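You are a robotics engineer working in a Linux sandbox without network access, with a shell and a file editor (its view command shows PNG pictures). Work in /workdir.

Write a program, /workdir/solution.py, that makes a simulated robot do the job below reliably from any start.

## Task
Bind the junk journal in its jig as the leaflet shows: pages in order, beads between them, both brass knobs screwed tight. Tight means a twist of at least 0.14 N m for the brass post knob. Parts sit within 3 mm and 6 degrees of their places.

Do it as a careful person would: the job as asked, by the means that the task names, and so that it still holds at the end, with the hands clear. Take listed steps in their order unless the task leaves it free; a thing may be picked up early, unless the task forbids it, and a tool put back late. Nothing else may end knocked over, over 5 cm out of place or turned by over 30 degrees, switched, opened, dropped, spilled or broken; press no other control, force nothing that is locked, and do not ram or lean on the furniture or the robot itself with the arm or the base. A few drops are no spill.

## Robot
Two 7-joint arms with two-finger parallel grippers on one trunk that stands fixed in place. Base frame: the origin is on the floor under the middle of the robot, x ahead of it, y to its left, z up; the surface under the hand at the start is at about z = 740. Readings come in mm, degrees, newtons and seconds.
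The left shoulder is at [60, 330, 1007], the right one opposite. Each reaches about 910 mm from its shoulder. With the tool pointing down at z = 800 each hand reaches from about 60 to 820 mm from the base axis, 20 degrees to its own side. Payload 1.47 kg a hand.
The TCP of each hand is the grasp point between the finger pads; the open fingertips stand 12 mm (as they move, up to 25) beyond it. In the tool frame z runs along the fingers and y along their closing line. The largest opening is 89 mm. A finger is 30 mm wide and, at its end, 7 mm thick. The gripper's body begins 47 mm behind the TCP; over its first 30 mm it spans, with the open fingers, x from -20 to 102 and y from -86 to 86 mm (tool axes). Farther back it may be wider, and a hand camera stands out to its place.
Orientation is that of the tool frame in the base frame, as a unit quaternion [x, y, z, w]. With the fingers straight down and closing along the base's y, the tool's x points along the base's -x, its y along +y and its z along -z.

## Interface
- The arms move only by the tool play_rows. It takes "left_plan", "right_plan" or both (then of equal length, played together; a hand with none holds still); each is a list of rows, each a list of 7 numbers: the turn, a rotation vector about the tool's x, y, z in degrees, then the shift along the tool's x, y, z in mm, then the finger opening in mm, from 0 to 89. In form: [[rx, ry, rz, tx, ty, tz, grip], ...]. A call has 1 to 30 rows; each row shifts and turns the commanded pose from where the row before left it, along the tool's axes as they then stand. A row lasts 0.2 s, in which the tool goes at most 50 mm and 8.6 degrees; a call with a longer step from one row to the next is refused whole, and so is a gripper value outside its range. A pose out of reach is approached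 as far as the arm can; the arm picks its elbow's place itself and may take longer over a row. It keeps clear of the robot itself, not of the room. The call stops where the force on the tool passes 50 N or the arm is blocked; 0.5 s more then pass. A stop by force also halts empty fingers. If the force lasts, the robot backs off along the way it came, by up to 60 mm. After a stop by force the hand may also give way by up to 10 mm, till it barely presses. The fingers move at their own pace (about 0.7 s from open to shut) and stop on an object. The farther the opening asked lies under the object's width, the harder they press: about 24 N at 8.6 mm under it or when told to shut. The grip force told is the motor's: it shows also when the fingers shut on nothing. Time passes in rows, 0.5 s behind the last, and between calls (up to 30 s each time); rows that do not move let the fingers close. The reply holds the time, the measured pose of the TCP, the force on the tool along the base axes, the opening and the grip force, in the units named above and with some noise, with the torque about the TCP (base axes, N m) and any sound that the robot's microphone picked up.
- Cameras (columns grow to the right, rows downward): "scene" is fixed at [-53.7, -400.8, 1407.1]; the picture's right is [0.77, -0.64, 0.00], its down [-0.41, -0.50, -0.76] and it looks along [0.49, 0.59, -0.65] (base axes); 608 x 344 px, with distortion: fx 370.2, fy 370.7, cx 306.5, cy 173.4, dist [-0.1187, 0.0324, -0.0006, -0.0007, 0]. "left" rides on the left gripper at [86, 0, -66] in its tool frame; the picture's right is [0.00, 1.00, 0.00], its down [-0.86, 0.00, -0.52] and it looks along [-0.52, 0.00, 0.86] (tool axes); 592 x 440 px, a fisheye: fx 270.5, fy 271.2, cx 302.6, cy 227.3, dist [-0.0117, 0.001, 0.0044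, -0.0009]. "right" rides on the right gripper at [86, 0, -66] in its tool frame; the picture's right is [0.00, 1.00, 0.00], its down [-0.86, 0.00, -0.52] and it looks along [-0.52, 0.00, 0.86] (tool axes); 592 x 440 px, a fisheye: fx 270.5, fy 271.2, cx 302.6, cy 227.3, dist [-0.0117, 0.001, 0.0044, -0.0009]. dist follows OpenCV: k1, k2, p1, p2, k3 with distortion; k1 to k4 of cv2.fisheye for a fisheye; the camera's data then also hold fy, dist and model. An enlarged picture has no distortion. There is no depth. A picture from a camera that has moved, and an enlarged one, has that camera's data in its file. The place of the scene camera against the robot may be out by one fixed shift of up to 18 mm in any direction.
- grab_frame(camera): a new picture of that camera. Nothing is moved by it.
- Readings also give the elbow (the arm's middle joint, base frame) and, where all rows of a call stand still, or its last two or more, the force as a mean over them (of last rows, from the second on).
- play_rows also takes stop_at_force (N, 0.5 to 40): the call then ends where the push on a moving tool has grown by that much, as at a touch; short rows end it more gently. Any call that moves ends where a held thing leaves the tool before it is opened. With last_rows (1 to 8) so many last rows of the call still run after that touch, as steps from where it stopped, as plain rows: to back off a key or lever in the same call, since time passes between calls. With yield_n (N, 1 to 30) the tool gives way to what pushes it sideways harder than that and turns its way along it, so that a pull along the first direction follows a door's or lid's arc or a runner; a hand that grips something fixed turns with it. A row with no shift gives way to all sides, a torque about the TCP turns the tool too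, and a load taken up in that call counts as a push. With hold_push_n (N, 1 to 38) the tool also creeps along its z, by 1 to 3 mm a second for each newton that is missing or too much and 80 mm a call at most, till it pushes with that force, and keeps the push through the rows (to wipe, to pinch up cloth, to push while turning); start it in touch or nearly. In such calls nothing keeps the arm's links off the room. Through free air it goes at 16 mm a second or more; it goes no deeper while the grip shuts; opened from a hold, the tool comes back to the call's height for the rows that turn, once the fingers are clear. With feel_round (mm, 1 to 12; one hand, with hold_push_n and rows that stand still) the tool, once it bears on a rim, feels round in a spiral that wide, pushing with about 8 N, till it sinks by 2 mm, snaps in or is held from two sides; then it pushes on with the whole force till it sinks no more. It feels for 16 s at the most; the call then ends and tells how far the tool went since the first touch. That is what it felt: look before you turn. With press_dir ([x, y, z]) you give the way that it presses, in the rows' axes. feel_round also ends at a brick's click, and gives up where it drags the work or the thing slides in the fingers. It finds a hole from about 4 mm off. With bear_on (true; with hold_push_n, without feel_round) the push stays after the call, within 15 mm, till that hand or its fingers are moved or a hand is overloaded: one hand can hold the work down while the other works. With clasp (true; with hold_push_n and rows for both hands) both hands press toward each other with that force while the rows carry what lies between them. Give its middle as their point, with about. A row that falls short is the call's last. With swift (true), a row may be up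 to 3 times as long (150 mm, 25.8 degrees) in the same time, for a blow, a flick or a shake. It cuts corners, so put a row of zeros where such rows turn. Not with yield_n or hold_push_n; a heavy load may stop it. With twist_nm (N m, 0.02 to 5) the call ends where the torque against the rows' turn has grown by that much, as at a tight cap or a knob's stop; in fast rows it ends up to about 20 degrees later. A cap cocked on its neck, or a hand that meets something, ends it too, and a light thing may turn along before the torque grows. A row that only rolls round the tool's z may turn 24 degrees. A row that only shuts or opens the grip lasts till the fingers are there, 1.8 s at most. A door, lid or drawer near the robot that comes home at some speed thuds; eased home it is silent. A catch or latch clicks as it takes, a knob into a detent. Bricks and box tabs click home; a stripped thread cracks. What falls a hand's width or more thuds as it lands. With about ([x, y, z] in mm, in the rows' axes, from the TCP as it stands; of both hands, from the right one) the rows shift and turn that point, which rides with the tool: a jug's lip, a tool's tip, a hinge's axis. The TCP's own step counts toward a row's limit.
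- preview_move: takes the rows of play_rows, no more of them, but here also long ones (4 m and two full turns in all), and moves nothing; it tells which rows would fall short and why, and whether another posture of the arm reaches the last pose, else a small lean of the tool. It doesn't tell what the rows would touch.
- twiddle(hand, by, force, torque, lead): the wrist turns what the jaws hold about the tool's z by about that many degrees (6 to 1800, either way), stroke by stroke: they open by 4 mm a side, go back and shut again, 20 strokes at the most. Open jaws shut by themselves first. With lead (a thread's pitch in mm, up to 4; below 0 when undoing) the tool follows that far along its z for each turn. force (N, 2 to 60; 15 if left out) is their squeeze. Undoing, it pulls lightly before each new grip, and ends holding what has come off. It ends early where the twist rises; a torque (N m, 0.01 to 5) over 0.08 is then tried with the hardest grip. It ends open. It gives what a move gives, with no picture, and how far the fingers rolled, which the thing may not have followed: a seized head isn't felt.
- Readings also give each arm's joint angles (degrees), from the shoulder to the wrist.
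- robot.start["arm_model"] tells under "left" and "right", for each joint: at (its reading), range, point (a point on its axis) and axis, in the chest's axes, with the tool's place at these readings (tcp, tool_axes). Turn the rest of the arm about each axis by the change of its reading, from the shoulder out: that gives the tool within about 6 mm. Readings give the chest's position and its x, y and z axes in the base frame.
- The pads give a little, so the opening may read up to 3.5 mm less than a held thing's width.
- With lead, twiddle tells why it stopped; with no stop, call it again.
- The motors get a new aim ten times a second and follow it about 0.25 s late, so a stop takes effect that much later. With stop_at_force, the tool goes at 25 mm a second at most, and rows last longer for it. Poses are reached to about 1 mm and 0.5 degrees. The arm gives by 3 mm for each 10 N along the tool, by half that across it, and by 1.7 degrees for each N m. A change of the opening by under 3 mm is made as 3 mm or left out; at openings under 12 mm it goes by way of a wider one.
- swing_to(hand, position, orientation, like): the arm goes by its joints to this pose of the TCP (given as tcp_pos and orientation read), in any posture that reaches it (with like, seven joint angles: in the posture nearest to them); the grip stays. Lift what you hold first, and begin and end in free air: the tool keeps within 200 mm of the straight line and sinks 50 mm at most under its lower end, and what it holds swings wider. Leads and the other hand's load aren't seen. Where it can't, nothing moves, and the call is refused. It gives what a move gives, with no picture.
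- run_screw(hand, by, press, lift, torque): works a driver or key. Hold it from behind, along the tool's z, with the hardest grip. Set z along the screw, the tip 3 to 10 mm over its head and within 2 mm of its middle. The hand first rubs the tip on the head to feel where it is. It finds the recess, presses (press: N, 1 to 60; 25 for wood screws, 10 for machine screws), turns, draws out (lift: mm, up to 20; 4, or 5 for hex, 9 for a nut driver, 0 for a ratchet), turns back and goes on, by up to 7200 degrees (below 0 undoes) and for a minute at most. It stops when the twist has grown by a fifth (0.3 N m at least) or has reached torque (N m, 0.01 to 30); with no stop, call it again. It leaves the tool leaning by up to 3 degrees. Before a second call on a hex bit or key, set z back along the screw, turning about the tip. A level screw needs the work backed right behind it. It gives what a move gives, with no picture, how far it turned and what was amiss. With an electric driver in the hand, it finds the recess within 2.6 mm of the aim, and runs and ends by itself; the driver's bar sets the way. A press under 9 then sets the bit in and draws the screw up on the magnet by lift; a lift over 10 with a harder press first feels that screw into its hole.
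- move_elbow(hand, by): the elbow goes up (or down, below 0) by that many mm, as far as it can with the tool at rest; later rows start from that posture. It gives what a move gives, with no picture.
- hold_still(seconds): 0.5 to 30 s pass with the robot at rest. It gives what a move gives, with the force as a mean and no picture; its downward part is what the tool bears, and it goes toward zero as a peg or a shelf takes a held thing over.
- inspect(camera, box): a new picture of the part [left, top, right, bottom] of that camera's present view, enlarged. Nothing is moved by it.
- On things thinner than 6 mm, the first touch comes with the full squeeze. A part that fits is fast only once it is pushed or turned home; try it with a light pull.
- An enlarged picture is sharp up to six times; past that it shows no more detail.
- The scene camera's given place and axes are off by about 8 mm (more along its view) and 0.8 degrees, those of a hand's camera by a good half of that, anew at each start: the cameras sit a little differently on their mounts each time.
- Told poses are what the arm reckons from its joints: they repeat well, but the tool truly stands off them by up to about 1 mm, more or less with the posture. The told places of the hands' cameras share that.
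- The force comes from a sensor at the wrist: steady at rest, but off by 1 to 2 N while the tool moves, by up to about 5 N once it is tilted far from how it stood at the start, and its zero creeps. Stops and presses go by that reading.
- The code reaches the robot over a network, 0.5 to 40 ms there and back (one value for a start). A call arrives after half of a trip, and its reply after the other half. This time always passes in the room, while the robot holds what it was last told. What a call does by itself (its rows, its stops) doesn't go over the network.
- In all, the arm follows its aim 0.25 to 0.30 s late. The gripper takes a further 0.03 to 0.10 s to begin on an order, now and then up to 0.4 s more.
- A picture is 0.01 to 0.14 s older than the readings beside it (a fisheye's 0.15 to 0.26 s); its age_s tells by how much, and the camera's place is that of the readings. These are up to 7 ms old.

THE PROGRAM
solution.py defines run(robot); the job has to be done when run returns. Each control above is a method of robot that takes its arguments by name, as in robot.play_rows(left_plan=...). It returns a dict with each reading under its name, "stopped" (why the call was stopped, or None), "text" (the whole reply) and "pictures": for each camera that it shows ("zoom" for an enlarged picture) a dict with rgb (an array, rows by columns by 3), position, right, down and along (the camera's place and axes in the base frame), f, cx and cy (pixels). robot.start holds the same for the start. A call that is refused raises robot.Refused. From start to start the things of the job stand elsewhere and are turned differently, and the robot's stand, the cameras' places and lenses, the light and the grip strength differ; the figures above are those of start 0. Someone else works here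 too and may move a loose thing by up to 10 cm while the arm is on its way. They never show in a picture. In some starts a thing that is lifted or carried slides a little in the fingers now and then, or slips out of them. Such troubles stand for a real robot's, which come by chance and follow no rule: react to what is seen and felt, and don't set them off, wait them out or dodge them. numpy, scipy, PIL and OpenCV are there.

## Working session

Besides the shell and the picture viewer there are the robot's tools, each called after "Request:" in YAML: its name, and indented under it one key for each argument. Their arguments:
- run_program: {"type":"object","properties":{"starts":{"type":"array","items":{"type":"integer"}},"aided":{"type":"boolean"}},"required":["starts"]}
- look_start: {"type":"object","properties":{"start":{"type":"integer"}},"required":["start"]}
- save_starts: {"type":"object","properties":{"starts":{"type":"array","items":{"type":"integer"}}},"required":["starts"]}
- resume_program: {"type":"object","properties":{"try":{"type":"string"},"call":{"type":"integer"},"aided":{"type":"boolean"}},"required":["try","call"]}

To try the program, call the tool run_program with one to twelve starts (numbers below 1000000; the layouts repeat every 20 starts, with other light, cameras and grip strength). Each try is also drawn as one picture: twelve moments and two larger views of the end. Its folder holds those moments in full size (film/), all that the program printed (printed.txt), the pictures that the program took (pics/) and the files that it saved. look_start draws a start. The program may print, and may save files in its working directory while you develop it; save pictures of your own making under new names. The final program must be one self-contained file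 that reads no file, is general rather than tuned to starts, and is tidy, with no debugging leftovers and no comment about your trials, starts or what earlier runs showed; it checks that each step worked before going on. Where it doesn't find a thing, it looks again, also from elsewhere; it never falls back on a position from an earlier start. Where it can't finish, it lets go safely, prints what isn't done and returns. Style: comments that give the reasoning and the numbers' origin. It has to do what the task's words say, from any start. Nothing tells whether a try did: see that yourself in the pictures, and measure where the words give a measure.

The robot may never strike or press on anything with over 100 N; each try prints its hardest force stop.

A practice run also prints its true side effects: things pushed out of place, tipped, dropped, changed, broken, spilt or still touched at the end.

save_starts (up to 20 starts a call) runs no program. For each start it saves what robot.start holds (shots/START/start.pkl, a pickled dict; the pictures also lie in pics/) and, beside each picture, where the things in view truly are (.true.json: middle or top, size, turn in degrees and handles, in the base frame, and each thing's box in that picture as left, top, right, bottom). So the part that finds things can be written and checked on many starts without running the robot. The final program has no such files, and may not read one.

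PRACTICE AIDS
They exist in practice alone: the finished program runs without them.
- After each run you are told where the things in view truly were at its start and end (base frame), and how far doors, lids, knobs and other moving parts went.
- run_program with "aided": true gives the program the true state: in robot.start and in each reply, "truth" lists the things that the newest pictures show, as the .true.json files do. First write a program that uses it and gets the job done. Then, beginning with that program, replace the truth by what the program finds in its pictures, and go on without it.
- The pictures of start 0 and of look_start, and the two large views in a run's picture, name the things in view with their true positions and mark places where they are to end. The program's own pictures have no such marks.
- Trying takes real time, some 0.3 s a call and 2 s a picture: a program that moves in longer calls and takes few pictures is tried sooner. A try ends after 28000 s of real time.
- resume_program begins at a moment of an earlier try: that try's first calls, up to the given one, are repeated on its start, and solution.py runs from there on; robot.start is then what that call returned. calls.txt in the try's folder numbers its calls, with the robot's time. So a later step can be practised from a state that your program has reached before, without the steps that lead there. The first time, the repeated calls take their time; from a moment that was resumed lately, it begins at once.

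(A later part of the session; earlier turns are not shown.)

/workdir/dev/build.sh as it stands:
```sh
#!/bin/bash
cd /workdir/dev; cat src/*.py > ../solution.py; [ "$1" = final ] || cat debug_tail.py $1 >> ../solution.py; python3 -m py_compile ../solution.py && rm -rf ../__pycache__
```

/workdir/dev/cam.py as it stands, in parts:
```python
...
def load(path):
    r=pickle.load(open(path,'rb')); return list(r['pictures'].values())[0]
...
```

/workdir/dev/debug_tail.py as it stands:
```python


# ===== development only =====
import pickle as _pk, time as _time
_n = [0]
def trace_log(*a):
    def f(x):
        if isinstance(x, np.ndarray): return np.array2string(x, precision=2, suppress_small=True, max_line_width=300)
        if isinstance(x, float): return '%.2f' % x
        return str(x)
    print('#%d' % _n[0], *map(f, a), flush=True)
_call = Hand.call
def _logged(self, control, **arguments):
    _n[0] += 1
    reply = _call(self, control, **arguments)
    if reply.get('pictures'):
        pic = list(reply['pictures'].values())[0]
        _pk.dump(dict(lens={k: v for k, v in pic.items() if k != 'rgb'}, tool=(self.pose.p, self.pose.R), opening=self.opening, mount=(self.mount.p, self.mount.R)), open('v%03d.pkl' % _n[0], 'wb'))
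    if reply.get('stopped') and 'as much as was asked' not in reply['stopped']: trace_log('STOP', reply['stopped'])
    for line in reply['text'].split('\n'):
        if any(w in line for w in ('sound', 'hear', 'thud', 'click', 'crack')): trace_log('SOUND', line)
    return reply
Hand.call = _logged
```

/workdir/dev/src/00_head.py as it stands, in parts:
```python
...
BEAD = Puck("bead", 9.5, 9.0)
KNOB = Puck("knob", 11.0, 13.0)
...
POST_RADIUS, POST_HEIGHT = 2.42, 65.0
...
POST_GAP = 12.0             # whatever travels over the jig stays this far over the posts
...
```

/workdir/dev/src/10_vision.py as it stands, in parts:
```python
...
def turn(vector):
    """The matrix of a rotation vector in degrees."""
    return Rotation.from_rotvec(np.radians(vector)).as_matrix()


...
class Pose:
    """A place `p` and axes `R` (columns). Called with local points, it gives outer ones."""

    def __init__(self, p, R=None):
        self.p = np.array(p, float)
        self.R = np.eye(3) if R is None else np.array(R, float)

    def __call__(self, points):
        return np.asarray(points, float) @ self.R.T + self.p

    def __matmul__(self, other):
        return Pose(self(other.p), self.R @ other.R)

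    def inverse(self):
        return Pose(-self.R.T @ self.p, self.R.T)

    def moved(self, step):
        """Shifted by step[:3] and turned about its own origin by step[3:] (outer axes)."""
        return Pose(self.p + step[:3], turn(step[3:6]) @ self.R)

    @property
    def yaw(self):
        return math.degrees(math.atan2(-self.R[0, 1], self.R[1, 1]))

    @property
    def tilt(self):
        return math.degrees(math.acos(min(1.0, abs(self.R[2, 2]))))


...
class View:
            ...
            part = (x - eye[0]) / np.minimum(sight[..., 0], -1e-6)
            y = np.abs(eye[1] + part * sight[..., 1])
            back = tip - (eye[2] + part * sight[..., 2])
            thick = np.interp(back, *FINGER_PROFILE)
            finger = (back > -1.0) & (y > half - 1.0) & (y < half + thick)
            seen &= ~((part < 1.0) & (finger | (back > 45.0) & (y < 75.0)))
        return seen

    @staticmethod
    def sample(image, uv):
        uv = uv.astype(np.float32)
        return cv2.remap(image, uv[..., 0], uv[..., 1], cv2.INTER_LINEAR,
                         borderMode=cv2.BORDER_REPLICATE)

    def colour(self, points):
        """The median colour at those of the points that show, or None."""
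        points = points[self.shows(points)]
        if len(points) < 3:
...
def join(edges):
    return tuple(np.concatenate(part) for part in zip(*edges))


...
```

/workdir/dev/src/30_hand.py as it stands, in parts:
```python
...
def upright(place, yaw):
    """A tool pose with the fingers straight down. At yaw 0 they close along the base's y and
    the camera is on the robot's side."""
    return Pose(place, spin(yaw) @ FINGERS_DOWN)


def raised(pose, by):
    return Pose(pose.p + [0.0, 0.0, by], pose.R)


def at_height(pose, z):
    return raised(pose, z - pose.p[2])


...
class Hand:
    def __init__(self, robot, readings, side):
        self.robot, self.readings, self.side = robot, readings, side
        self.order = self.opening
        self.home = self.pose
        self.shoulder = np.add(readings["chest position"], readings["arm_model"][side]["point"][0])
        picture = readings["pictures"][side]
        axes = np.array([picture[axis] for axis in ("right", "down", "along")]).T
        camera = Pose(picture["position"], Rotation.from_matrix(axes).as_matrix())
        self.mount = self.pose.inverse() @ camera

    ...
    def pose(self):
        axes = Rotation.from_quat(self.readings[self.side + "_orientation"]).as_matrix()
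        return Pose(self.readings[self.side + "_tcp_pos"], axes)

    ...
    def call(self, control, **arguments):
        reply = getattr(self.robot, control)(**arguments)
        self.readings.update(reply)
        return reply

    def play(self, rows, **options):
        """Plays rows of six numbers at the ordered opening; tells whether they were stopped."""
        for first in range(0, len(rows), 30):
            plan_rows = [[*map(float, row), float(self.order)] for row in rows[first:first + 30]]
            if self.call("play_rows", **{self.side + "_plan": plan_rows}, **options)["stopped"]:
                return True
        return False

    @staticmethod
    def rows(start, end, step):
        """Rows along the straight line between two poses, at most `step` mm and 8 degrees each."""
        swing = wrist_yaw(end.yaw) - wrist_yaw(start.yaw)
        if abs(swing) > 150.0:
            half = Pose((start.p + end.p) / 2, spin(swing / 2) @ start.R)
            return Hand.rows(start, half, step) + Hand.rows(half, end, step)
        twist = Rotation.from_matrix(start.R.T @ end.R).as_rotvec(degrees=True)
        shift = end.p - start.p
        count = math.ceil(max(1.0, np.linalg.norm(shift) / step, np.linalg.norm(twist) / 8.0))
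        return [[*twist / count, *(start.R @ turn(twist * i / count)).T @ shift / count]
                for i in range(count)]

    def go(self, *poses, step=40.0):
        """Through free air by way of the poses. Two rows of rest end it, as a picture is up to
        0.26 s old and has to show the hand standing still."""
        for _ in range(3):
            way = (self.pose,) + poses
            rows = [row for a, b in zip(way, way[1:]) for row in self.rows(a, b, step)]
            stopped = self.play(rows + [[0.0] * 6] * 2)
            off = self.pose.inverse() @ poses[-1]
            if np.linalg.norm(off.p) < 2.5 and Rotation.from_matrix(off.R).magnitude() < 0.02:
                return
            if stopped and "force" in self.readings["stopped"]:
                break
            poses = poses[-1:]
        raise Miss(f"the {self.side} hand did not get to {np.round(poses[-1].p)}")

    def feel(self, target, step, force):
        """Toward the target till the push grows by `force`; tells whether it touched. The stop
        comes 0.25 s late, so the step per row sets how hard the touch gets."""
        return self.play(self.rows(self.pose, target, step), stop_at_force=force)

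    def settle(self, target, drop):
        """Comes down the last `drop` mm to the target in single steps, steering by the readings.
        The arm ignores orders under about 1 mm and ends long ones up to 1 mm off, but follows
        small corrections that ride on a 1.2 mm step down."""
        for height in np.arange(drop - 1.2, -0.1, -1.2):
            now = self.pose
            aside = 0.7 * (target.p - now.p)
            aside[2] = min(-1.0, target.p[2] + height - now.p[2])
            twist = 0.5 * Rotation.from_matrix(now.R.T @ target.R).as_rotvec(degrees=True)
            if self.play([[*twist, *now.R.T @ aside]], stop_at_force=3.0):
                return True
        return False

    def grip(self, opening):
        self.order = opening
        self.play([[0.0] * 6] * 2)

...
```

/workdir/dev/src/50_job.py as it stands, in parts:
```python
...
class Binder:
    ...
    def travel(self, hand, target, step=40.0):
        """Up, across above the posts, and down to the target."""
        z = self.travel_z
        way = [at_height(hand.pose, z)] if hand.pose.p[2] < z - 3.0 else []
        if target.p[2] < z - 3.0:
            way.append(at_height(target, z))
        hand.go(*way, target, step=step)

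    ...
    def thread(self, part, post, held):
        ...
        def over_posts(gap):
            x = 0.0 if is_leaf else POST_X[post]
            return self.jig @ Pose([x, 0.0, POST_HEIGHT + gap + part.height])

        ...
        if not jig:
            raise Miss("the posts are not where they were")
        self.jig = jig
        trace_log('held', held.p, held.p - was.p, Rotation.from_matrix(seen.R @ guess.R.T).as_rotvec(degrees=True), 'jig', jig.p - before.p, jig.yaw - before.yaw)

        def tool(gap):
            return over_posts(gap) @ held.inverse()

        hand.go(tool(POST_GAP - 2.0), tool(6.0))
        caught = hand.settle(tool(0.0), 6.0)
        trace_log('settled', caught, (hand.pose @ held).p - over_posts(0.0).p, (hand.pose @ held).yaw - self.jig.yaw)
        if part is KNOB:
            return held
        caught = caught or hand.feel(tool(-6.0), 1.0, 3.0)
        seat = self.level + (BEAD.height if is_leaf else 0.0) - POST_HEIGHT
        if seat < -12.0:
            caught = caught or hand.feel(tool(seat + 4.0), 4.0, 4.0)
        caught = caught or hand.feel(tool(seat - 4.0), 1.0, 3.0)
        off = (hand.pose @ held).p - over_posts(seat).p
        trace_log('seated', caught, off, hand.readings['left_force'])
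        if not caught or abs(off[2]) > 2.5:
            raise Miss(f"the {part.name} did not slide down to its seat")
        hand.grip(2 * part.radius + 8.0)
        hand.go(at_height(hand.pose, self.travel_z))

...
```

```bash
cd /workdir/dev; python3 - <<'EOF'
p='src/30_hand.py'; s=open(p).read()
old=s[s.index('    def play(self'):s.index('    @staticmethod\n    def rows')]
new='''    def play(self, rows, **options):
        """Plays rows of six numbers at the ordered opening; tells whether they were stopped."""
        for first in range(0, len(rows), 30):
            some = np.array(rows[first:first + 30], float)
            plan_rows = [[*row, float(self.order)] for row in some.tolist()]
            reply = self.call("play_rows", **{self.side + "_plan": plan_rows}, **options)
            self.reckon(some, exact=not reply["stopped"])
            if reply["stopped"]:
                return True
        return False

    def reckon(self, rows, exact):
        """Keeps track of the commanded pose, from which the next rows count. The arm ends each
        move about 0.35 mm off it, anew each time, so steering by the last reading alone would
        add that scatter twice. A one-number Kalman filter blends rows and readings instead;
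        `doubt` is its variance in units of that scatter's."""
        for row in rows:
            self.aim = self.aim @ Pose(row[3:], turn(row[:3]))
        off = self.aim.step_to(self.pose)
        way = np.linalg.norm(rows[:, 3:], axis=1).sum()
        if not exact or np.linalg.norm(off[:3]) > 2.5 or np.linalg.norm(off[3:]) > 1.0:
            self.aim, self.doubt = self.pose, 1.0
        elif way > 2.0:
            self.doubt += 0.03 + (way / 250.0) ** 2
            self.doubt /= self.doubt + 1.0
            self.aim = self.aim.moved(self.doubt * off)

'''
s=s.replace(old,new)
s=s.replace("        self.home = self.pose\n","        self.home, self.aim, self.doubt = self.pose, self.pose, 1.0\n")
s=s.replace("way = (self.pose,) + poses","way = (self.aim,) + poses")
s=s.replace("self.rows(self.pose, target, step), stop_at_force","self.rows(self.aim, target, step), stop_at_force")
old=s[s.index('    def settle('):s.index('    def grip(')]
s=s.replace(old,'')
open(p,'w').write(s)
p='src/10_vision.py'; s=open(p).read()
s=s.replace('''    @property
    def yaw(self):''','''    def step_to(self, other):
        return np.r_[other.p - self.p,
                     Rotation.from_matrix(other.R @ self.R.T).as_rotvec(degrees=True)]

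    @property
    def yaw(self):''')
open(p,'w').write(s)
p='src/50_job.py'; s=open(p).read()
old=s[s.index('        hand.go(tool(POST_GAP - 2.0), tool(6.0))'):s.index("        off = (hand.pose @ held).p - over_posts(seat).p")]
new='''        hand.go(tool(POST_GAP - 2.0))
        hand.go(tool(6.0))
        caught = hand.feel(tool(2.0), 2.0, 3.0)
        trace_log('settled', caught, (hand.pose @ held).p - over_posts(2.0).p, (hand.pose @ held).yaw - self.jig.yaw)
        if part is KNOB:
            return held
        caught = caught or hand.feel(tool(-5.0), 1.0, 4.0)
        trace_log('entered', caught, (hand.pose @ held).p - over_posts(-5.0).p, hand.readings['left_force'])
        seat = self.level + (BEAD.height if is_leaf else 0.0) - POST_HEIGHT
        if seat < -12.0:
            caught = caught or hand.feel(tool(seat + 4.0), 4.0, 8.0)
            trace_log('slid', caught, (hand.pose @ held).p - over_posts(seat + 4.0).p, hand.readings['left_force'])
        caught = caught or hand.feel(tool(seat - 4.0), 1.0, 3.0)
'''
s=s.replace(old,new)
s=s.replace("way = [at_height(hand.pose, z)]","way = [at_height(hand.aim, z)]").replace("hand.go(at_height(hand.pose, self.travel_z))","hand.go(at_height(hand.aim, self.travel_z))")
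open(p,'w').write(s)
p='debug_tail.py'; s=open(p).read()
s=s.replace("_pk.dump(dict(lens=","_pk.dump(dict(rgb=pic['rgb'], lens=")
s+='''_reckon = Hand.reckon
def _reckoned(self, rows, exact):
    a = self.aim
    for row in rows: a = a @ Pose(row[3:], turn(row[:3]))
    if exact and np.linalg.norm(rows[:, 3:], axis=1).sum() > 2: open('reckon.txt', 'a').write('%d %.1f %.2f ' % (_n[0], np.linalg.norm(rows[:, 3:], axis=1).sum(), self.doubt) + ' '.join('%.2f' % v for v in a.step_to(self.pose)) + '\\n')
    _reckon(self, rows, exact)
Hand.reckon = _reckoned
'''
open(p,'w').write(s)
EOF
./build.sh
```

```text
(no output)
```

Request:
run_program:
  starts: [0]

```text
start 0: the program crashed; ended at 53 s after 34 calls; force stops 0; side effects: jj bead0 is still touched; picture: runs/013_start0/film.png
truly, at the start (base frame, mm): spacer bead middle [272.0, 62.0, 750.0], turned -90.0 degrees; spacer bead middle [275.0, 23.0, 750.0], turned 11.0 degrees; cream journal page middle [428.0, 418.0, 751.0], turned -90.0 degrees; spacer bead middle [271.0, -42.0, 750.0], turned -90.0 degrees; spacer bead middle [271.0, -94.0, 750.0], turned -90.0 degrees; pink journal page middle [301.0, 568.0, 751.0], turned -90.0 degrees; spacer bead middle [284.0, -161.0, 750.0], turned 76.0 degrees; spacer bead middle [324.0, 61.0, 750.0], turned -90.0 degrees; blue journal page middle [429.0, 568.0, 751.0], turned -90.0 degrees; spacer bead middle [340.0, 3.0, 750.0], turned 151.0 degrees; spacer bead middle [323.0, -43.0, 750.0], turned -90.0 degrees; brown journal page middle [300.0, 418.0, 751.0], turned -90.0 degrees; spacer bead middle [323.0, -95.0, 750.0], turned -90.0 degrees; spacer bead middle [322.0, -147.0, 750.0], turned -90.0 degrees; front cover middle [436.0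, 6.0, 753.0], turned -90.0 degrees; brass post knob middle [406.0, -119.0, 752.0], turned 90.0 degrees
truly, at the end (base frame, mm): spacer bead middle [396.0, 272.0, 826.0], turned -91.0 degrees; spacer bead middle [275.0, 23.0, 750.0], turned 11.0 degrees; cream journal page middle [428.0, 418.0, 751.0], turned -90.0 degrees; spacer bead middle [271.0, -42.0, 750.0], turned -90.0 degrees; spacer bead middle [271.0, -94.0, 750.0], turned -90.0 degrees; pink journal page middle [301.0, 568.0, 751.0], turned -90.0 degrees; spacer bead middle [284.0, -161.0, 750.0], turned 76.0 degrees; spacer bead middle [324.0, 61.0, 750.0], turned -90.0 degrees; blue journal page middle [429.0, 568.0, 751.0], turned -90.0 degrees; spacer bead middle [340.0, 3.0, 750.0], turned 151.0 degrees; spacer bead middle [323.0, -43.0, 750.0], turned -90.0 degrees; brown journal page middle [300.0, 418.0, 751.0], turned -90.0 degrees; spacer bead middle [323.0, -95.0, 750.0], turned -90.0 degrees; spacer bead middle [322.0, -147.0, 750.0], turned -90.0 degrees; front cover middle [436.0, 6.0, 753.0], turned -90.0 degrees; brass post knob middle [406.0, -119.0, 752.0], turned 90.0 degrees
#2 sight blue page 0.91 [425.8 623.9 748. ] -0.00
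#17 calib [0.22 0.16 0.11 0.15 0.18 0.09] 747.80 True
#17 mount [ 87.49  -3.58 -70.72] [-0.52 -0.    0.85]
#21 jig 0.92 [424.98 271.57 758.  ] [425.03 271.69 758.  ] -0.30
#23 pucks [(0.63, 270, -43), (0.61, 269, -95), (0.6, 321, -95), (0.58, 321, -147), (0.56, 283, -162), (0.55, 321, -44), (0.51, 339, 1), (0.5, 273, 21), (0.45, 271, 60), (0.36, 322, 59)]
#25 take bead [271.8  60.9 755. ] [271.28  61.35 754.82] -0.00
#28 grip False [-0.48  0.15  0.28] 18.80 [0.4, -0.1, 0.6]
#30 held [-0.2  -0.13 17.55] [ 0.25 -0.05 -0.03] [-0.   -0.02 -0.  ] jig [-0.05  0.07  0.  ] 0.00
#33 settled False [-0.45  0.32  0.35] -0.15
#34 entered True [ 0.55 -0.02  3.75] [0.1, 0.1, 0.4]
#34 slid True [ 0.55 -0.02 59.75] [0.1, 0.1, 0.4]
#34 seated True [ 0.55 -0.02 63.75] [0.1, 0.1, 0.4]
Traceback (most recent call last):
  File "solution.py", line 1004, in run
    Binder(robot).bind()
    ~~~~~~~~~~~~~~~~~~^^
  File "solution.py", line 998, in bind
    self.thread(BEAD, post, self.take(BEAD))
    ~~~~~~~~~~~^^^^^^^^^^^^^^^^^^^^^^^^^^^^^
  File "solution.py", line 985, in thread
    raise Miss(f"the {part.name} did not slide down to its seat")
<run_path>.Miss: the bead did not slide down to its seat
```

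```bash
cd /workdir/dev; tail -5 ../runs/013_start0/calls.txt; cat ../runs/013_start0/reckon.txt; cat > x_a.py <<'EOF'

def resumed(robot, mount=None):
    """A Binder on a resumed try, whose robot.start has no pictures or model."""
    import pickle
    s0 = pickle.load(open('/workdir/shots/0/start.pkl', 'rb'))
    class R: pass
    start = dict(s0); b0 = R(); b0.start = start
    b = Binder(b0)
    b.left.readings.update({k: v for k, v in robot.start.items() if k != 'pictures'})
    class P:
        start = s0
        def __getattr__(self, n): return getattr(robot, n)
    for h in (b.left, b.right):
        h.robot = P(); h.aim = h.pose; h.order = h.opening
    return b

def run(robot):
    print(robot.start.keys())
    b = resumed(robot); h = b.left
    h.order = 10.0
    for i in range(22):
        h.play([[0, 0, 0, 0, 0, 1.0]] + [[0] * 6] * 2)
        trace_log(h.pose.p, h.readings['left_force'], h.readings['left_wrist_torque'])
        if h.readings['left_force'][2] > 20: break
EOF
./build.sh x_a.py
```

```text
30 48.5 s inspect
31 49.7 s play_rows
32 50.9 s play_rows
33 51.8 s play_rows
34 53.5 s play_rows
1 422.1 1.00 -0.50 -0.20 -0.30 0.00 0.00 0.00
3 84.0 0.80 -0.20 -0.40 0.03 0.00 0.00 0.00
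5 75.5 0.48 0.49 0.00 0.02 0.00 0.00 0.00
7 78.2 0.38 -0.17 -0.09 0.23 0.16 -0.04 -0.10
9 39.5 0.34 0.20 -0.08 0.33 -0.06 0.15 -0.05
11 56.6 0.28 0.07 -0.19 0.62 -0.06 0.15 -0.05
13 65.5 0.27 0.24 0.18 -0.27 0.13 -0.09 -0.08
15 130.9 0.27 -0.18 -0.77 -0.70 -0.15 0.21 0.15
17 20.2 1.00 -0.78 -0.17 0.40 0.15 -0.21 0.04
18 379.6 0.51 -0.90 -0.70 0.00 -0.00 -0.46 -0.23
20 79.7 0.74 -0.45 0.08 -0.10 0.02 -0.11 0.15
22 309.9 0.47 -0.30 -0.00 -0.50 0.00 0.23 0.00
24 222.8 0.67 -0.00 0.10 0.80 0.11 0.23 -0.00
26 18.7 0.60 -0.28 0.35 -0.22 -0.11 -0.11 0.00
27 12.9 0.39 -0.48 0.15 0.28 -0.23 -0.11 -0.00
29 345.9 0.30 -0.35 -0.11 0.02 -0.00 -0.11 0.19
31 17.7 0.69 0.35 -0.32 0.35 0.00 -0.02 -0.27
32 4.2 0.42 -0.55 0.08 -0.15 0.00 -0.02 -0.15
33 4.0 0.31 -0.45 0.28 0.35 0.11 -0.02 -0.15
```

Request:
resume_program:
  try: "013_start0"
  call: 33

```text
start 0: the program ran to its end; ended at 77 s after 22 calls; force stops 0; side effects: jj bead0 is still touched; picture: runs/014_start0/film.png
truly, at the start (base frame, mm): spacer bead middle [272.0, 62.0, 750.0], turned -90.0 degrees; spacer bead middle [275.0, 23.0, 750.0], turned 11.0 degrees; cream journal page middle [428.0, 418.0, 751.0], turned -90.0 degrees; spacer bead middle [271.0, -42.0, 750.0], turned -90.0 degrees; spacer bead middle [271.0, -94.0, 750.0], turned -90.0 degrees; pink journal page middle [301.0, 568.0, 751.0], turned -90.0 degrees; spacer bead middle [284.0, -161.0, 750.0], turned 76.0 degrees; spacer bead middle [324.0, 61.0, 750.0], turned -90.0 degrees; blue journal page middle [429.0, 568.0, 751.0], turned -90.0 degrees; spacer bead middle [340.0, 3.0, 750.0], turned 151.0 degrees; spacer bead middle [323.0, -43.0, 750.0], turned -90.0 degrees; brown journal page middle [300.0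, 418.0, 751.0], turned -90.0 degrees; spacer bead middle [323.0, -95.0, 750.0], turned -90.0 degrees; spacer bead middle [322.0, -147.0, 750.0], turned -90.0 degrees; front cover middle [436.0, 6.0, 753.0], turned -90.0 degrees; brass post knob middle [406.0, -119.0, 752.0], turned 90.0 degrees
truly, at the end (base frame, mm): spacer bead middle [395.0, 272.0, 807.0], turned -91.0 degrees; spacer bead middle [275.0, 23.0, 750.0], turned 11.0 degrees; cream journal page middle [428.0, 418.0, 751.0], turned -90.0 degrees; spacer bead middle [271.0, -42.0, 750.0], turned -90.0 degrees; spacer bead middle [271.0, -94.0, 750.0], turned -90.0 degrees; pink journal page middle [301.0, 568.0, 751.0], turned -90.0 degrees; spacer bead middle [284.0, -161.0, 750.0], turned 76.0 degrees; spacer bead middle [324.0, 61.0, 750.0], turned -90.0 degrees; blue journal page middle [429.0, 568.0, 751.0], turned -90.0 degrees; spacer bead middle [340.0, 3.0, 750.0], turned 151.0 degrees; spacer bead middle [323.0, -43.0, 750.0], turned -90.0 degrees; brown journal page middle [300.0, 418.0, 751.0], turned -90.0 degrees; spacer bead middle [323.0, -95.0, 750.0], turned -90.0 degrees; spacer bead middle [322.0, -147.0, 750.0], turned -90.0 degrees; front cover middle [436.0, 6.0, 753.0], turned -90.0 degrees; brass post knob middle [406.0, -119.0, 752.0], turned 90.0 degrees
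dict_keys(['stopped', 'text', 't', 'left_tcp_pos', 'left_orientation', 'left_force', 'left_wrist_torque', 'left_grip_width', 'left_grasp_force', 'left_joint angles', 'left_elbow', 'right_tcp_pos', 'right_orientation', 'right_force', 'right_wrist_torque', 'right_grip_width', 'right_grasp_force', 'right_joint angles', 'right_elbow', "left joints allow a turn about the tool's z of", 'chest position', 'chest axes', 'pictures', 'arm_model'])
#1 [395.3 271.5 850.8] [0.3, -0.2, 0.3] [0.02, 0.04, -0.01]
#2 [395.2 271.8 849.4] [-0.1, -0.2, 0.5] [0.03, -0.01, -0.01]
#3 [394.9 271.8 848.7] [0.1, 0.0, 0.5] [0.0, 0.01, -0.01]
#4 [394.9 272.  847.7] [-0.3, -0.1, 0.6] [0.01, -0.04, -0.01]
#5 [395.1 271.8 846.4] [0.3, 0.3, 0.5] [-0.05, 0.04, -0.02]
#6 [394.9 271.8 845.7] [-0.1, 0.2, 0.2] [-0.03, -0.03, -0.02]
#7 [394.9 271.7 844.7] [0.4, 0.4, 0.0] [-0.06, 0.04, -0.01]
#8 [395.  271.9 843.5] [0.1, 0.2, 0.3] [-0.04, 0.02, -0.01]
#9 [394.8 271.8 842.6] [0.1, 0.4, 0.2] [-0.06, 0.01, 0.0]
#10 [395.1 272.1 841.5] [-0.2, 0.6, 0.9] [-0.1, -0.04, -0.01]
#11 [394.7 271.8 840.4] [-0.1, 0.3, 0.6] [-0.04, -0.01, -0.01]
#12 [394.8 272.  839.4] [-0.1, 0.0, 0.4] [0.0, -0.01, 0.0]
#13 [394.5 271.9 838.2] [0.5, -0.2, 0.7] [0.03, 0.07, -0.01]
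#14 [394.8 271.9 837.3] [0.5, -0.2, 0.9] [0.03, 0.07, 0.0]
#15 [394.8 271.7 836.4] [0.0, 0.4, 0.4] [-0.07, -0.01, -0.01]
#16 [394.6 271.8 835.2] [0.3, 0.5, 0.6] [-0.08, 0.03, -0.01]
#17 [394.5 271.7 834.2] [0.3, -0.2, 0.4] [0.02, 0.04, -0.01]
#18 [394.4 271.8 833.3] [0.3, 0.5, 0.4] [-0.08, 0.05, -0.01]
#19 [394.4 271.6 832.2] [0.0, 0.4, 0.5] [-0.06, 0.0, -0.01]
#20 [394.6 271.9 831.2] [0.1, 0.3, 0.0] [-0.04, 0.01, 0.0]
#21 [394.4 271.7 830.3] [0.5, 0.2, 0.0] [-0.03, 0.07, 0.0]
#22 [394.4 272.  829.3] [0.3, 0.1, 0.2] [-0.02, 0.04, -0.01]
```

```bash
cd /workdir/dev; cat > x_a.py <<'EOF'

def run(robot):
    b = Binder(robot); h = b.left
    h.order = 10.0
    h.mount = Pose([87.49, -3.58, -70.72], h.mount.R)
    r = h.call('play_rows', left_plan=[[0, 0, 0, 0, 0, 1.0, 10]] * 7, stop_at_force=4.0)
    print(r['text'])
    h.aim = h.pose
    base = upright([394.8, 271.8, 851.5], 0)
    for dx, dy in ((0, 0), (0.5, 0), (-0.5, 0), (0, 0.5), (0, -0.5), (1.0, 0), (1.5, 0), (2.0, 0), (2.5, 0)):
        t = Pose(base.p + [dx, dy, 0], base.R)
        h.go(raised(t, 8)); h.go(raised(t, 4)); h.go(t)
        print('---', dx, dy)
        for i in range(8):
            h.play([[0, 0, 0, 0, 0, 1.0]] + [[0] * 6] * 2)
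            trace_log(h.pose.p - base.p, h.readings['left_force'])
            if h.readings['left_force'][2] > 15: break
        h.go(raised(h.aim, 10))
EOF
./build.sh x_a.py
```

```text
(no output)
```

Request:
resume_program:
  try: "013_start0"
  call: 33

```text
start 0: the program crashed; ended at 52 s after 0 calls; force stops 0; side effects: jj bead0 is still touched; picture: runs/015_start0/film.png
truly, at the start (base frame, mm): spacer bead middle [272.0, 62.0, 750.0], turned -90.0 degrees; spacer bead middle [275.0, 23.0, 750.0], turned 11.0 degrees; cream journal page middle [428.0, 418.0, 751.0], turned -90.0 degrees; spacer bead middle [271.0, -42.0, 750.0], turned -90.0 degrees; spacer bead middle [271.0, -94.0, 750.0], turned -90.0 degrees; pink journal page middle [301.0, 568.0, 751.0], turned -90.0 degrees; spacer bead middle [284.0, -161.0, 750.0], turned 76.0 degrees; spacer bead middle [324.0, 61.0, 750.0], turned -90.0 degrees; blue journal page middle [429.0, 568.0, 751.0], turned -90.0 degrees; spacer bead middle [340.0, 3.0, 750.0], turned 151.0 degrees; spacer bead middle [323.0, -43.0, 750.0], turned -90.0 degrees; brown journal page middle [300.0, 418.0, 751.0], turned -90.0 degrees; spacer bead middle [323.0, -95.0, 750.0], turned -90.0 degrees; spacer bead middle [322.0, -147.0, 750.0], turned -90.0 degrees; front cover middle [436.0, 6.0, 753.0], turned -90.0 degrees; brass post knob middle [406.0, -119.0, 752.0], turned 90.0 degrees
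truly, at the end (base frame, mm): spacer bead middle [395.0, 273.0, 830.0], turned -91.0 degrees; spacer bead middle [275.0, 23.0, 750.0], turned 11.0 degrees; cream journal page middle [428.0, 418.0, 751.0], turned -90.0 degrees; spacer bead middle [271.0, -42.0, 750.0], turned -90.0 degrees; spacer bead middle [271.0, -94.0, 750.0], turned -90.0 degrees; pink journal page middle [301.0, 568.0, 751.0], turned -90.0 degrees; spacer bead middle [284.0, -161.0, 750.0], turned 76.0 degrees; spacer bead middle [324.0, 61.0, 750.0], turned -90.0 degrees; blue journal page middle [429.0, 568.0, 751.0], turned -90.0 degrees; spacer bead middle [340.0, 3.0, 750.0], turned 151.0 degrees; spacer bead middle [323.0, -43.0, 750.0], turned -90.0 degrees; brown journal page middle [300.0, 418.0, 751.0], turned -90.0 degrees; spacer bead middle [323.0, -95.0, 750.0], turned -90.0 degrees; spacer bead middle [322.0, -147.0, 750.0], turned -90.0 degrees; front cover middle [436.0, 6.0, 753.0], turned -90.0 degrees; brass post knob middle [406.0, -119.0, 752.0], turned 90.0 degrees
Traceback (most recent call last):
  File "solution.py", line 1037, in run
    b = Binder(robot); h = b.left
  File "solution.py", line 796, in __init__
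    self.left, self.right = Hand(robot, readings, "left"), Hand(robot, readings, "right")
                            ~~~~^^^^^^^^^^^^^^^^^^^^^^^^^
  File "solution.py", line 593, in __init__
    picture = readings["pictures"][side]
              ~~~~~~~~~~~~~~~~~~~~^^^^^^
KeyError: 'left'
```

```bash
cd /workdir/dev; cat >> debug_tail.py <<'EOF'
def resumed(robot, start=0, mount=(87.49, -3.58, -70.72)):
    """A Binder on a resumed try, whose robot.start has no pictures."""
    s0 = _pk.load(open('/workdir/shots/%d/start.pkl' % start, 'rb'))
    class P:
        def __getattr__(self, n): return getattr(robot, n)
    p = P(); p.start = s0
    b = Binder(p)
    b.left.readings.update({k: v for k, v in robot.start.items() if k != 'pictures'})
    for h in (b.left, b.right):
        h.aim = h.pose; h.order = h.opening
    return b
def mount_of(run, call):
    return Pose(*_pk.load(open(__import__('glob').glob('/workdir/runs/%03d_*/v%03d.pkl' % (run, call))[0], 'rb'))['mount'])
EOF
sed -i 's/b = Binder(robot); h = b.left/b = resumed(robot); h = b.left/; s/h.mount = Pose.*/h.mount = mount_of(13, 30)/' x_a.py; ./build.sh x_a.py
```

```text
(no output)
```

Request:
resume_program:
  try: "013_start0"
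  call: 33

```text
start 0: the program ran to its end; ended at 179 s after 109 calls; force stops 0; side effects: jj bead0 is still touched; picture: runs/016_start0/film.png
truly, at the start (base frame, mm): spacer bead middle [272.0, 62.0, 750.0], turned -90.0 degrees; spacer bead middle [275.0, 23.0, 750.0], turned 11.0 degrees; cream journal page middle [428.0, 418.0, 751.0], turned -90.0 degrees; spacer bead middle [271.0, -42.0, 750.0], turned -90.0 degrees; spacer bead middle [271.0, -94.0, 750.0], turned -90.0 degrees; pink journal page middle [301.0, 568.0, 751.0], turned -90.0 degrees; spacer bead middle [284.0, -161.0, 750.0], turned 76.0 degrees; spacer bead middle [324.0, 61.0, 750.0], turned -90.0 degrees; blue journal page middle [429.0, 568.0, 751.0], turned -90.0 degrees; spacer bead middle [340.0, 3.0, 750.0], turned 151.0 degrees; spacer bead middle [323.0, -43.0, 750.0], turned -90.0 degrees; brown journal page middle [300.0, 418.0, 751.0], turned -90.0 degrees; spacer bead middle [323.0, -95.0, 750.0], turned -90.0 degrees; spacer bead middle [322.0, -147.0, 750.0], turned -90.0 degrees; front cover middle [436.0, 6.0, 753.0], turned -90.0 degrees; brass post knob middle [406.0, -119.0, 752.0], turned 90.0 degrees
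truly, at the end (base frame, mm): spacer bead middle [397.0, 272.0, 831.0], turned -92.0 degrees; spacer bead middle [275.0, 23.0, 750.0], turned 11.0 degrees; cream journal page middle [428.0, 418.0, 751.0], turned -90.0 degrees; spacer bead middle [271.0, -42.0, 750.0], turned -90.0 degrees; spacer bead middle [271.0, -94.0, 750.0], turned -90.0 degrees; pink journal page middle [301.0, 568.0, 751.0], turned -90.0 degrees; spacer bead middle [284.0, -161.0, 750.0], turned 76.0 degrees; spacer bead middle [324.0, 61.0, 750.0], turned -90.0 degrees; blue journal page middle [429.0, 568.0, 751.0], turned -90.0 degrees; spacer bead middle [340.0, 3.0, 750.0], turned 151.0 degrees; spacer bead middle [323.0, -43.0, 750.0], turned -90.0 degrees; brown journal page middle [300.0, 418.0, 751.0], turned -90.0 degrees; spacer bead middle [323.0, -95.0, 750.0], turned -90.0 degrees; spacer bead middle [322.0, -147.0, 750.0], turned -90.0 degrees; front cover middle [436.0, 6.0, 753.0], turned -90.0 degrees; brass post knob middle [406.0, -119.0, 752.0], turned 90.0 degrees
]
--- 0.5 0
#17 [ 0.5 -0.2 -1.3] [0.2, -0.2, 0.2]
#18 [ 0.4 -0.2 -2.3] [0.2, 0.2, 0.1]
#19 [ 0.4 -0.3 -3.5] [0.0, 0.3, 0.2]
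#20 [ 0.4 -0.1 -4.6] [-0.2, 0.3, 0.4]
#21 [ 0.4  0.  -5.2] [0.0, 0.2, 0.3]
#22 [ 0.2  0.  -6.5] [0.3, 0.6, 0.4]
#23 [ 0.1 -0.2 -7.5] [0.3, 0.1, 0.4]
#24 [ 0.3 -0.2 -7.9] [0.6, 0.1, 0.2]
--- -0.5 0
#29 [-0.8  0.  -0.8] [0.6, 0.0, 0.5]
#30 [-0.7  0.1 -1.7] [0.0, 0.2, 0.7]
#31 [-0.8  0.1 -2.7] [0.3, 0.2, 0.6]
#32 [-0.8  0.3 -3.7] [0.1, 0.1, 0.0]
#33 [-0.7 -0.1 -4.8] [0.0, -0.2, 0.5]
#34 [-0.7 -0.1 -6. ] [-0.1, -0.1, 0.7]
#35 [-0.4  0.1 -7.1] [0.0, 0.2, 0.7]
#36 [-0.6  0.  -7.9] [0.2, 0.2, 0.7]
--- 0 0.5
#41 [ 0.2  0.8 -1.6] [0.0, -0.6, 0.6]
#42 [ 0.2  0.7 -2.7] [0.0, 0.2, 0.3]
#43 [-0.1  0.8 -3.6] [0.3, 0.2, 0.5]
#44 [ 0.   0.9 -4.4] [0.3, 0.1, 0.6]
#45 [ 0.1  0.9 -4.3] [0.3, 0.2, 0.7]
#46 [ 0.2  0.6 -6. ] [0.5, -0.1, 0.6]
#47 [ 0.1  0.8 -6.8] [0.4, 0.1, 0.8]
#48 [ 0.1  0.8 -8.1] [0.7, -0.1, 0.5]
--- 0 -0.5
#53 [-0.3 -0.3 -0.9] [0.2, -0.2, 0.6]
#54 [ 0.3 -0.4 -2.2] [0.1, -0.2, 1.0]
#55 [-0.1 -0.3 -3.4] [-0.2, 0.0, 0.7]
#56 [-0.2 -0.4 -4.3] [0.0, -0.1, 0.6]
#57 [ 0.1 -0.5 -5.2] [0.2, 0.1, -0.1]
#58 [ 0.  -0.4 -6.2] [0.3, 0.2, 0.2]
#59 [ 0.  -0.2 -7.4] [0.1, 0.1, 0.4]
#60 [-0.1 -0.5 -8.3] [0.0, 0.1, 0.7]
--- 1.0 0
#65 [ 1.1  0.4 -1.2] [0.2, 0.3, 0.7]
#66 [ 1.   0.3 -2.4] [0.3, -0.1, 0.6]
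#67 [ 0.9  0.1 -3.2] [0.1, 0.2, 1.1]
#68 [ 0.8  0.1 -4.5] [0.3, 0.3, 0.7]
#69 [ 0.7  0.1 -5.5] [0.6, 0.0, 0.3]
#70 [ 0.8  0.2 -6.3] [0.0, -0.1, 0.4]
#71 [ 0.8  0.1 -7.4] [0.3, -0.1, 0.7]
#72 [ 0.7  0.1 -7.5] [0.0, 0.2, 0.7]
--- 1.5 0
#77 [ 1.3 -0.3 -1.2] [0.0, 0.6, 0.4]
#78 [ 1.4 -0.3 -2.1] [-0.3, 0.2, 0.7]
#79 [ 1.  -0.2 -3. ] [0.0, 0.3, 1.3]
#80 [ 1.  -0.2 -3. ] [-0.5, 0.8, 2.8]
#81 [ 1.  -0.2 -3.2] [-1.7, 1.1, 5.6]
#82 [ 1.1 -0.3 -6. ] [0.1, -0.3, 0.3]
#83 [ 1.1 -0.1 -7.3] [0.1, -0.2, 0.6]
#84 [ 0.9 -0.3 -8.3] [0.0, 0.1, 0.9]
--- 2.0 0
#89 [ 2.   0.5 -0.7] [-0.1, -0.1, 0.4]
#90 [ 1.8  0.6 -1.8] [0.0, 0.0, 0.6]
#91 [ 1.9  0.  -2.7] [-0.4, -0.3, 2.5]
#92 [ 1.8  0.  -2.9] [-0.9, 0.2, 3.6]
#93 [ 1.8  0.  -3. ] [-1.9, 0.5, 6.0]
#94 [ 1.9 -0.1 -3.3] [-2.3, 0.8, 7.8]
#95 [ 2.6 -0.3 -4.5] [-1.4, 1.2, 7.9]
#96 [ 1.7 -0.5 -7.7] [-0.4, -0.4, 0.5]
--- 2.5 0
#101 [ 2.8  0.  -1.1] [0.3, 0.1, 0.3]
#102 [ 2.6 -0.1 -2.1] [0.2, 0.4, 0.8]
#103 [ 2.6 -0.1 -2.8] [0.3, 0.1, 0.8]
#104 [ 2.4  0.  -4.3] [-0.1, -0.2, 0.6]
#105 [ 2.4 -0.2 -4.4] [-1.0, -0.1, 3.0]
#106 [ 2.3 -0.3 -4.6] [-1.8, 0.1, 5.8]
#107 [ 1.9 -0.3 -7.9] [-1.1, -0.1, 1.0]
#108 [ 2.1  0.  -8.7] [-0.2, -0.1, 0.9]
```

```bash
cd /workdir; cat runs/016_start0/printed.txt | head -60
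```

```text
t: 53.8
left_tcp_pos: [395.2, 271.7, 844.6]
left_orientation: [0.005, 1.0, -0.001, 0.001]
left_force: [-0.1, 0.0, 0.6]
left_wrist_torque: [0.0, -0.01, 0.0]
left_grip_width: 18.8
left_grasp_force: 20.1
left_joint angles: [82.8, -42.4, -73.4, 149.5, -50.0, 57.3, -133.0]
left_elbow: [85.8, 520.9, 1233.0]
right_tcp_pos: [429.8, -173.6, 1029.5]
right_orientation: [0.001, 1.0, -0.001, 0.0]
right_force: [-0.5, -0.3, 0.4]
right_wrist_torque: [0.04, -0.07, 0.0]
right_grip_width: 88.8
right_grasp_force: 0.0
right_joint angles: [82.2, -25.0, -49.7, 121.3, -19.4, 76.3, -139.9]
right_elbow: [87.0, -428.1, 1287.0]
left joints allow a turn about the tool's z of: [50.0, -340.0]
chest position: [0.1, -0.1, 1007.1]
chest axes: [[1.0, 0.0, 0.0], [0.0, 1.0, 0.0], [0.0, 0.0, 1.0]]
--- 0 0
#5 [-0.1  0.4 -1.7] [-0.1, 0.4, 0.6]
#6 [-0.3  0.4 -2.4] [0.0, 0.3, 0.4]
#7 [-0.1  0.3 -3.5] [-0.2, -0.2, 0.6]
#8 [ 0.   0.4 -4.6] [0.3, 0.1, 0.3]
#9 [ 0.   0.4 -4.5] [0.3, -0.2, 0.5]
#10 [-0.1  0.5 -5.7] [0.3, 0.3, 0.3]
#11 [-0.3  0.3 -6.5] [0.0, 0.0, 0.2]
#12 [-0.1  0.5 -7.7] [-0.2, 0.3, 0.5]
--- 0.5 0
#17 [ 0.5 -0.2 -1.3] [0.2, -0.2, 0.2]
#18 [ 0.4 -0.2 -2.3] [0.2, 0.2, 0.1]
#19 [ 0.4 -0.3 -3.5] [0.0, 0.3, 0.2]
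#20 [ 0.4 -0.1 -4.6] [-0.2, 0.3, 0.4]
#21 [ 0.4  0.  -5.2] [0.0, 0.2, 0.3]
#22 [ 0.2  0.  -6.5] [0.3, 0.6, 0.4]
#23 [ 0.1 -0.2 -7.5] [0.3, 0.1, 0.4]
#24 [ 0.3 -0.2 -7.9] [0.6, 0.1, 0.2]
--- -0.5 0
#29 [-0.8  0.  -0.8] [0.6, 0.0, 0.5]
#30 [-0.7  0.1 -1.7] [0.0, 0.2, 0.7]
#31 [-0.8  0.1 -2.7] [0.3, 0.2, 0.6]
#32 [-0.8  0.3 -3.7] [0.1, 0.1, 0.0]
#33 [-0.7 -0.1 -4.8] [0.0, -0.2, 0.5]
#34 [-0.7 -0.1 -6. ] [-0.1, -0.1, 0.7]
#35 [-0.4  0.1 -7.1] [0.0, 0.2, 0.7]
#36 [-0.6  0.  -7.9] [0.2, 0.2, 0.7]
--- 0 0.5
#41 [ 0.2  0.8 -1.6] [0.0, -0.6, 0.6]
#42 [ 0.2  0.7 -2.7] [0.0, 0.2, 0.3]
#43 [-0.1  0.8 -3.6] [0.3, 0.2, 0.5]
#44 [ 0.   0.9 -4.4] [0.3, 0.1, 0.6]
#45 [ 0.1  0.9 -4.3] [0.3, 0.2, 0.7]
#46 [ 0.2  0.6 -6. ] [0.5, -0.1, 0.6]
#47 [ 0.1  0.8 -6.8] [0.4, 0.1, 0.8]
#48 [ 0.1  0.8 -8.1] [0.7, -0.1, 0.5]
--- 0 -0.5
#53 [-0.3 -0.3 -0.9] [0.2, -0.2, 0.6]
#54 [ 0.3 -0.4 -2.2] [0.1, -0.2, 1.0]
#55 [-0.1 -0.3 -3.4] [-0.2, 0.0, 0.7]
```

```bash
cd /workdir/dev; sed -i 's/hand.feel(tool(-5.0), 1.0, 4.0)/hand.feel(tool(-5.0), 1.0, 5.0 if is_leaf else 10.0)/; s/hand.feel(tool(seat + 4.0), 4.0, 8.0)/hand.feel(tool(seat + 4.0), 4.0, 6.0 if is_leaf else 10.0)/; s/hand.feel(tool(seat - 4.0), 1.0, 3.0)/hand.feel(tool(seat - 4.0), 1.0, 5.0)/' src/50_job.py; ./build.sh
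```

```text
(no output)
```

Request:
run_program:
  starts: [0]

```text
start 0: the program crashed; ended at 108 s after 69 calls; force stops 0; side effects: none; picture: runs/017_start0/film.png
truly, at the start (base frame, mm): spacer bead middle [272.0, 62.0, 750.0], turned -90.0 degrees; spacer bead middle [275.0, 23.0, 750.0], turned 11.0 degrees; cream journal page middle [428.0, 418.0, 751.0], turned -90.0 degrees; spacer bead middle [271.0, -42.0, 750.0], turned -90.0 degrees; spacer bead middle [271.0, -94.0, 750.0], turned -90.0 degrees; pink journal page middle [301.0, 568.0, 751.0], turned -90.0 degrees; spacer bead middle [284.0, -161.0, 750.0], turned 76.0 degrees; spacer bead middle [324.0, 61.0, 750.0], turned -90.0 degrees; blue journal page middle [429.0, 568.0, 751.0], turned -90.0 degrees; spacer bead middle [340.0, 3.0, 750.0], turned 151.0 degrees; spacer bead middle [323.0, -43.0, 750.0], turned -90.0 degrees; brown journal page middle [300.0, 418.0, 751.0], turned -90.0 degrees; spacer bead middle [323.0, -95.0, 750.0], turned -90.0 degrees; spacer bead middle [322.0, -147.0, 750.0], turned -90.0 degrees; front cover middle [436.0, 6.0, 753.0], turned -90.0 degrees; brass post knob middle [406.0, -119.0, 752.0], turned 90.0 degrees
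truly, at the end (base frame, mm): spacer bead middle [396.0, 272.0, 762.0], turned -91.0 degrees; spacer bead middle [455.0, 272.0, 762.0], turned 11.0 degrees; cream journal page middle [426.0, 208.0, 795.0], turned -89.0 degrees; spacer bead middle [271.0, -42.0, 750.0], turned -90.0 degrees; spacer bead middle [271.0, -94.0, 750.0], turned -90.0 degrees; pink journal page middle [301.0, 568.0, 751.0], turned -90.0 degrees; spacer bead middle [284.0, -161.0, 750.0], turned 76.0 degrees; spacer bead middle [324.0, 61.0, 750.0], turned -90.0 degrees; blue journal page middle [429.0, 568.0, 751.0], turned -90.0 degrees; spacer bead middle [340.0, 3.0, 750.0], turned 151.0 degrees; spacer bead middle [323.0, -43.0, 750.0], turned -90.0 degrees; brown journal page middle [300.0, 418.0, 751.0], turned -90.0 degrees; spacer bead middle [323.0, -95.0, 750.0], turned -90.0 degrees; spacer bead middle [322.0, -147.0, 750.0], turned -90.0 degrees; front cover middle [436.0, 6.0, 753.0], turned -90.0 degrees; brass post knob middle [406.0, -119.0, 752.0], turned 90.0 degrees
 [-0.52 -0.    0.85]
#21 jig 0.92 [425.1  271.66 758.  ] [425.22 271.87 758.  ] -0.51
#23 pucks [(0.66, 269, -94), (0.63, 270, -42), (0.61, 282, -161), (0.57, 321, -43), (0.57, 321, -95), (0.56, 320, -146), (0.48, 274, 22), (0.46, 339, 2), (0.38, 271, 60), (0.32, 323, 60)]
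#25 take bead [271.8  60.9 755. ] [271.47  61.39 754.93] -0.00
#28 grip False [-0.47 -0.69  0.77] 18.80 [0.3, -0.1, 1.1]
#30 held [-0.28 -0.2  18.35] [ 0.16 -0.85  0.27] [-0.   0.1  0. ] jig [-0.23 -0.34  0.  ] 0.00
#33 settled False [0.19 0.25 0.06] -0.18
#34 entered False [ 0.39 -0.29 -0.44] [0.3, 0.0, 0.3]
#35 slid False [ 0.43 -0.29 -0.14] [0.2, 0.0, 0.1]
#36 seated True [ 0.23  0.21 -0.14] [0.3, 0.1, 0.6]
#40 pucks [(0.6, 269, -43), (0.59, 269, -95), (0.5, 320, -95), (0.48, 282, -161), (0.45, 319, -147), (0.44, 321, -44), (0.43, 273, 21), (0.41, 338, 1), (0.28, 322, 59)]
#42 take bead [273.8  21.6 755. ] [274.01  22.35 754.77] -0.00
#45 grip False [ 0.39 -0.35  0.23] 18.40 [0.5, 0.3, 0.6]
#47 held [ 0.32 -0.21 17.52] [-0.08 -0.55 -0.01] [0.   0.09 0.  ] jig [0.4  0.43 0.  ] 0.00
#50 settled False [-0.14 -0.06  0.38] 0.05
#51 entered False [-0.24  0.08 -0.82] [0.2, 0.4, 0.0]
#52 slid False [-0.04 -0.46 -0.82] [0.1, 0.2, 0.4]
#53 seated True [-0.24 -0.16 -0.32] [-0.1, 0.0, 0.2]
#57 sight cream page 0.89 [428.8 467.9 748. ] -0.00
#59 take cream page [428.8 467.9 748. ] [428.76 469.37 748.  ] -0.63
#62 grip False [ 0.54 -0.38 -0.53] 24.00 [0.7, 0.0, 0.8]
#64 held [ 0.05 91.69 25.84] [-0.41 -0.73  0.43] [-0.07  0.07  0.04] jig [-0.28 -1.83  0.  ] 0.72
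#67 settled False [-0.15 -0.39  0.07] 0.12
#68 entered False [-0.31 -0.08  1.98] [0.0, 0.0, 4.6]
#69 STOP stopped in row 8 (left hand): the held thing left the tool; the commanded pose is now the measured one
#69 slid True [ 0.13 -0.04 17.39] [0.3, 0.3, 0.9]
#69 seated True [ 0.13 -0.04 21.39] [0.3, 0.3, 0.9]
Traceback (most recent call last):
  File "solution.py", line 1004, in run
    Binder(robot).bind()
    ~~~~~~~~~~~~~~~~~~^^
  File "solution.py", line 999, in bind
    self.thread(leaf, None, self.take(leaf))
    ~~~~~~~~~~~^^^^^^^^^^^^^^^^^^^^^^^^^^^^^
  File "solution.py", line 985, in thread
    raise Miss(f"the {part.name} did not slide down to its seat")
<run_path>.Miss: the cream page did not slide down to its seat
```

```bash
cd /workdir; cat runs/017_start0/printed.txt | cut -c1-200
```

```text
#2 sight blue page 0.90 [425.8 620.9 748. ] -0.00
#17 calib [0.17 0.16 0.13 0.07 0.12 0.19] 747.80 True
#17 mount [ 87.5   -3.37 -70.74] [-0.52 -0.    0.85]
#21 jig 0.92 [425.1  271.66 758.  ] [425.22 271.87 758.  ] -0.51
#23 pucks [(0.66, 269, -94), (0.63, 270, -42), (0.61, 282, -161), (0.57, 321, -43), (0.57, 321, -95), (0.56, 320, -146), (0.48, 274, 22), (0.46, 339, 2), (0.38, 271, 60), (0.32, 323, 60)]
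#25 take bead [271.8  60.9 755. ] [271.47  61.39 754.93] -0.00
#28 grip False [-0.47 -0.69  0.77] 18.80 [0.3, -0.1, 1.1]
#30 held [-0.28 -0.2  18.35] [ 0.16 -0.85  0.27] [-0.   0.1  0. ] jig [-0.23 -0.34  0.  ] 0.00
#33 settled False [0.19 0.25 0.06] -0.18
#34 entered False [ 0.39 -0.29 -0.44] [0.3, 0.0, 0.3]
#35 slid False [ 0.43 -0.29 -0.14] [0.2, 0.0, 0.1]
#36 seated True [ 0.23  0.21 -0.14] [0.3, 0.1, 0.6]
#40 pucks [(0.6, 269, -43), (0.59, 269, -95), (0.5, 320, -95), (0.48, 282, -161), (0.45, 319, -147), (0.44, 321, -44), (0.43, 273, 21), (0.41, 338, 1), (0.28, 322, 59)]
#42 take bead [273.8  21.6 755. ] [274.01  22.35 754.77] -0.00
#45 grip False [ 0.39 -0.35  0.23] 18.40 [0.5, 0.3, 0.6]
#47 held [ 0.32 -0.21 17.52] [-0.08 -0.55 -0.01] [0.   0.09 0.  ] jig [0.4  0.43 0.  ] 0.00
#50 settled False [-0.14 -0.06  0.38] 0.05
#51 entered False [-0.24  0.08 -0.82] [0.2, 0.4, 0.0]
#52 slid False [-0.04 -0.46 -0.82] [0.1, 0.2, 0.4]
#53 seated True [-0.24 -0.16 -0.32] [-0.1, 0.0, 0.2]
#57 sight cream page 0.89 [428.8 467.9 748. ] -0.00
#59 take cream page [428.8 467.9 748. ] [428.76 469.37 748.  ] -0.63
#62 grip False [ 0.54 -0.38 -0.53] 24.00 [0.7, 0.0, 0.8]
#64 held [ 0.05 91.69 25.84] [-0.41 -0.73  0.43] [-0.07  0.07  0.04] jig [-0.28 -1.83  0.  ] 0.72
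#67 settled False [-0.15 -0.39  0.07] 0.12
#68 entered False [-0.31 -0.08  1.98] [0.0, 0.0, 4.6]
#69 STOP stopped in row 8 (left hand): the held thing left the tool; the commanded pose is now the measured one
#69 slid True [ 0.13 -0.04 17.39] [0.3, 0.3, 0.9]
#69 seated True [ 0.13 -0.04 21.39] [0.3, 0.3, 0.9]
Traceback (most recent call last):
  File "solution.py", line 1004, in run
    Binder(robot).bind()
    ~~~~~~~~~~~~~~~~~~^^
  File "solution.py", line 999, in bind
    self.thread(leaf, None, self.take(leaf))
    ~~~~~~~~~~~^^^^^^^^^^^^^^^^^^^^^^^^^^^^^
  File "solution.py", line 985, in thread
    raise Miss(f"the {part.name} did not slide down to its seat")
<run_path>.Miss: the cream page did not slide down to its seat
```

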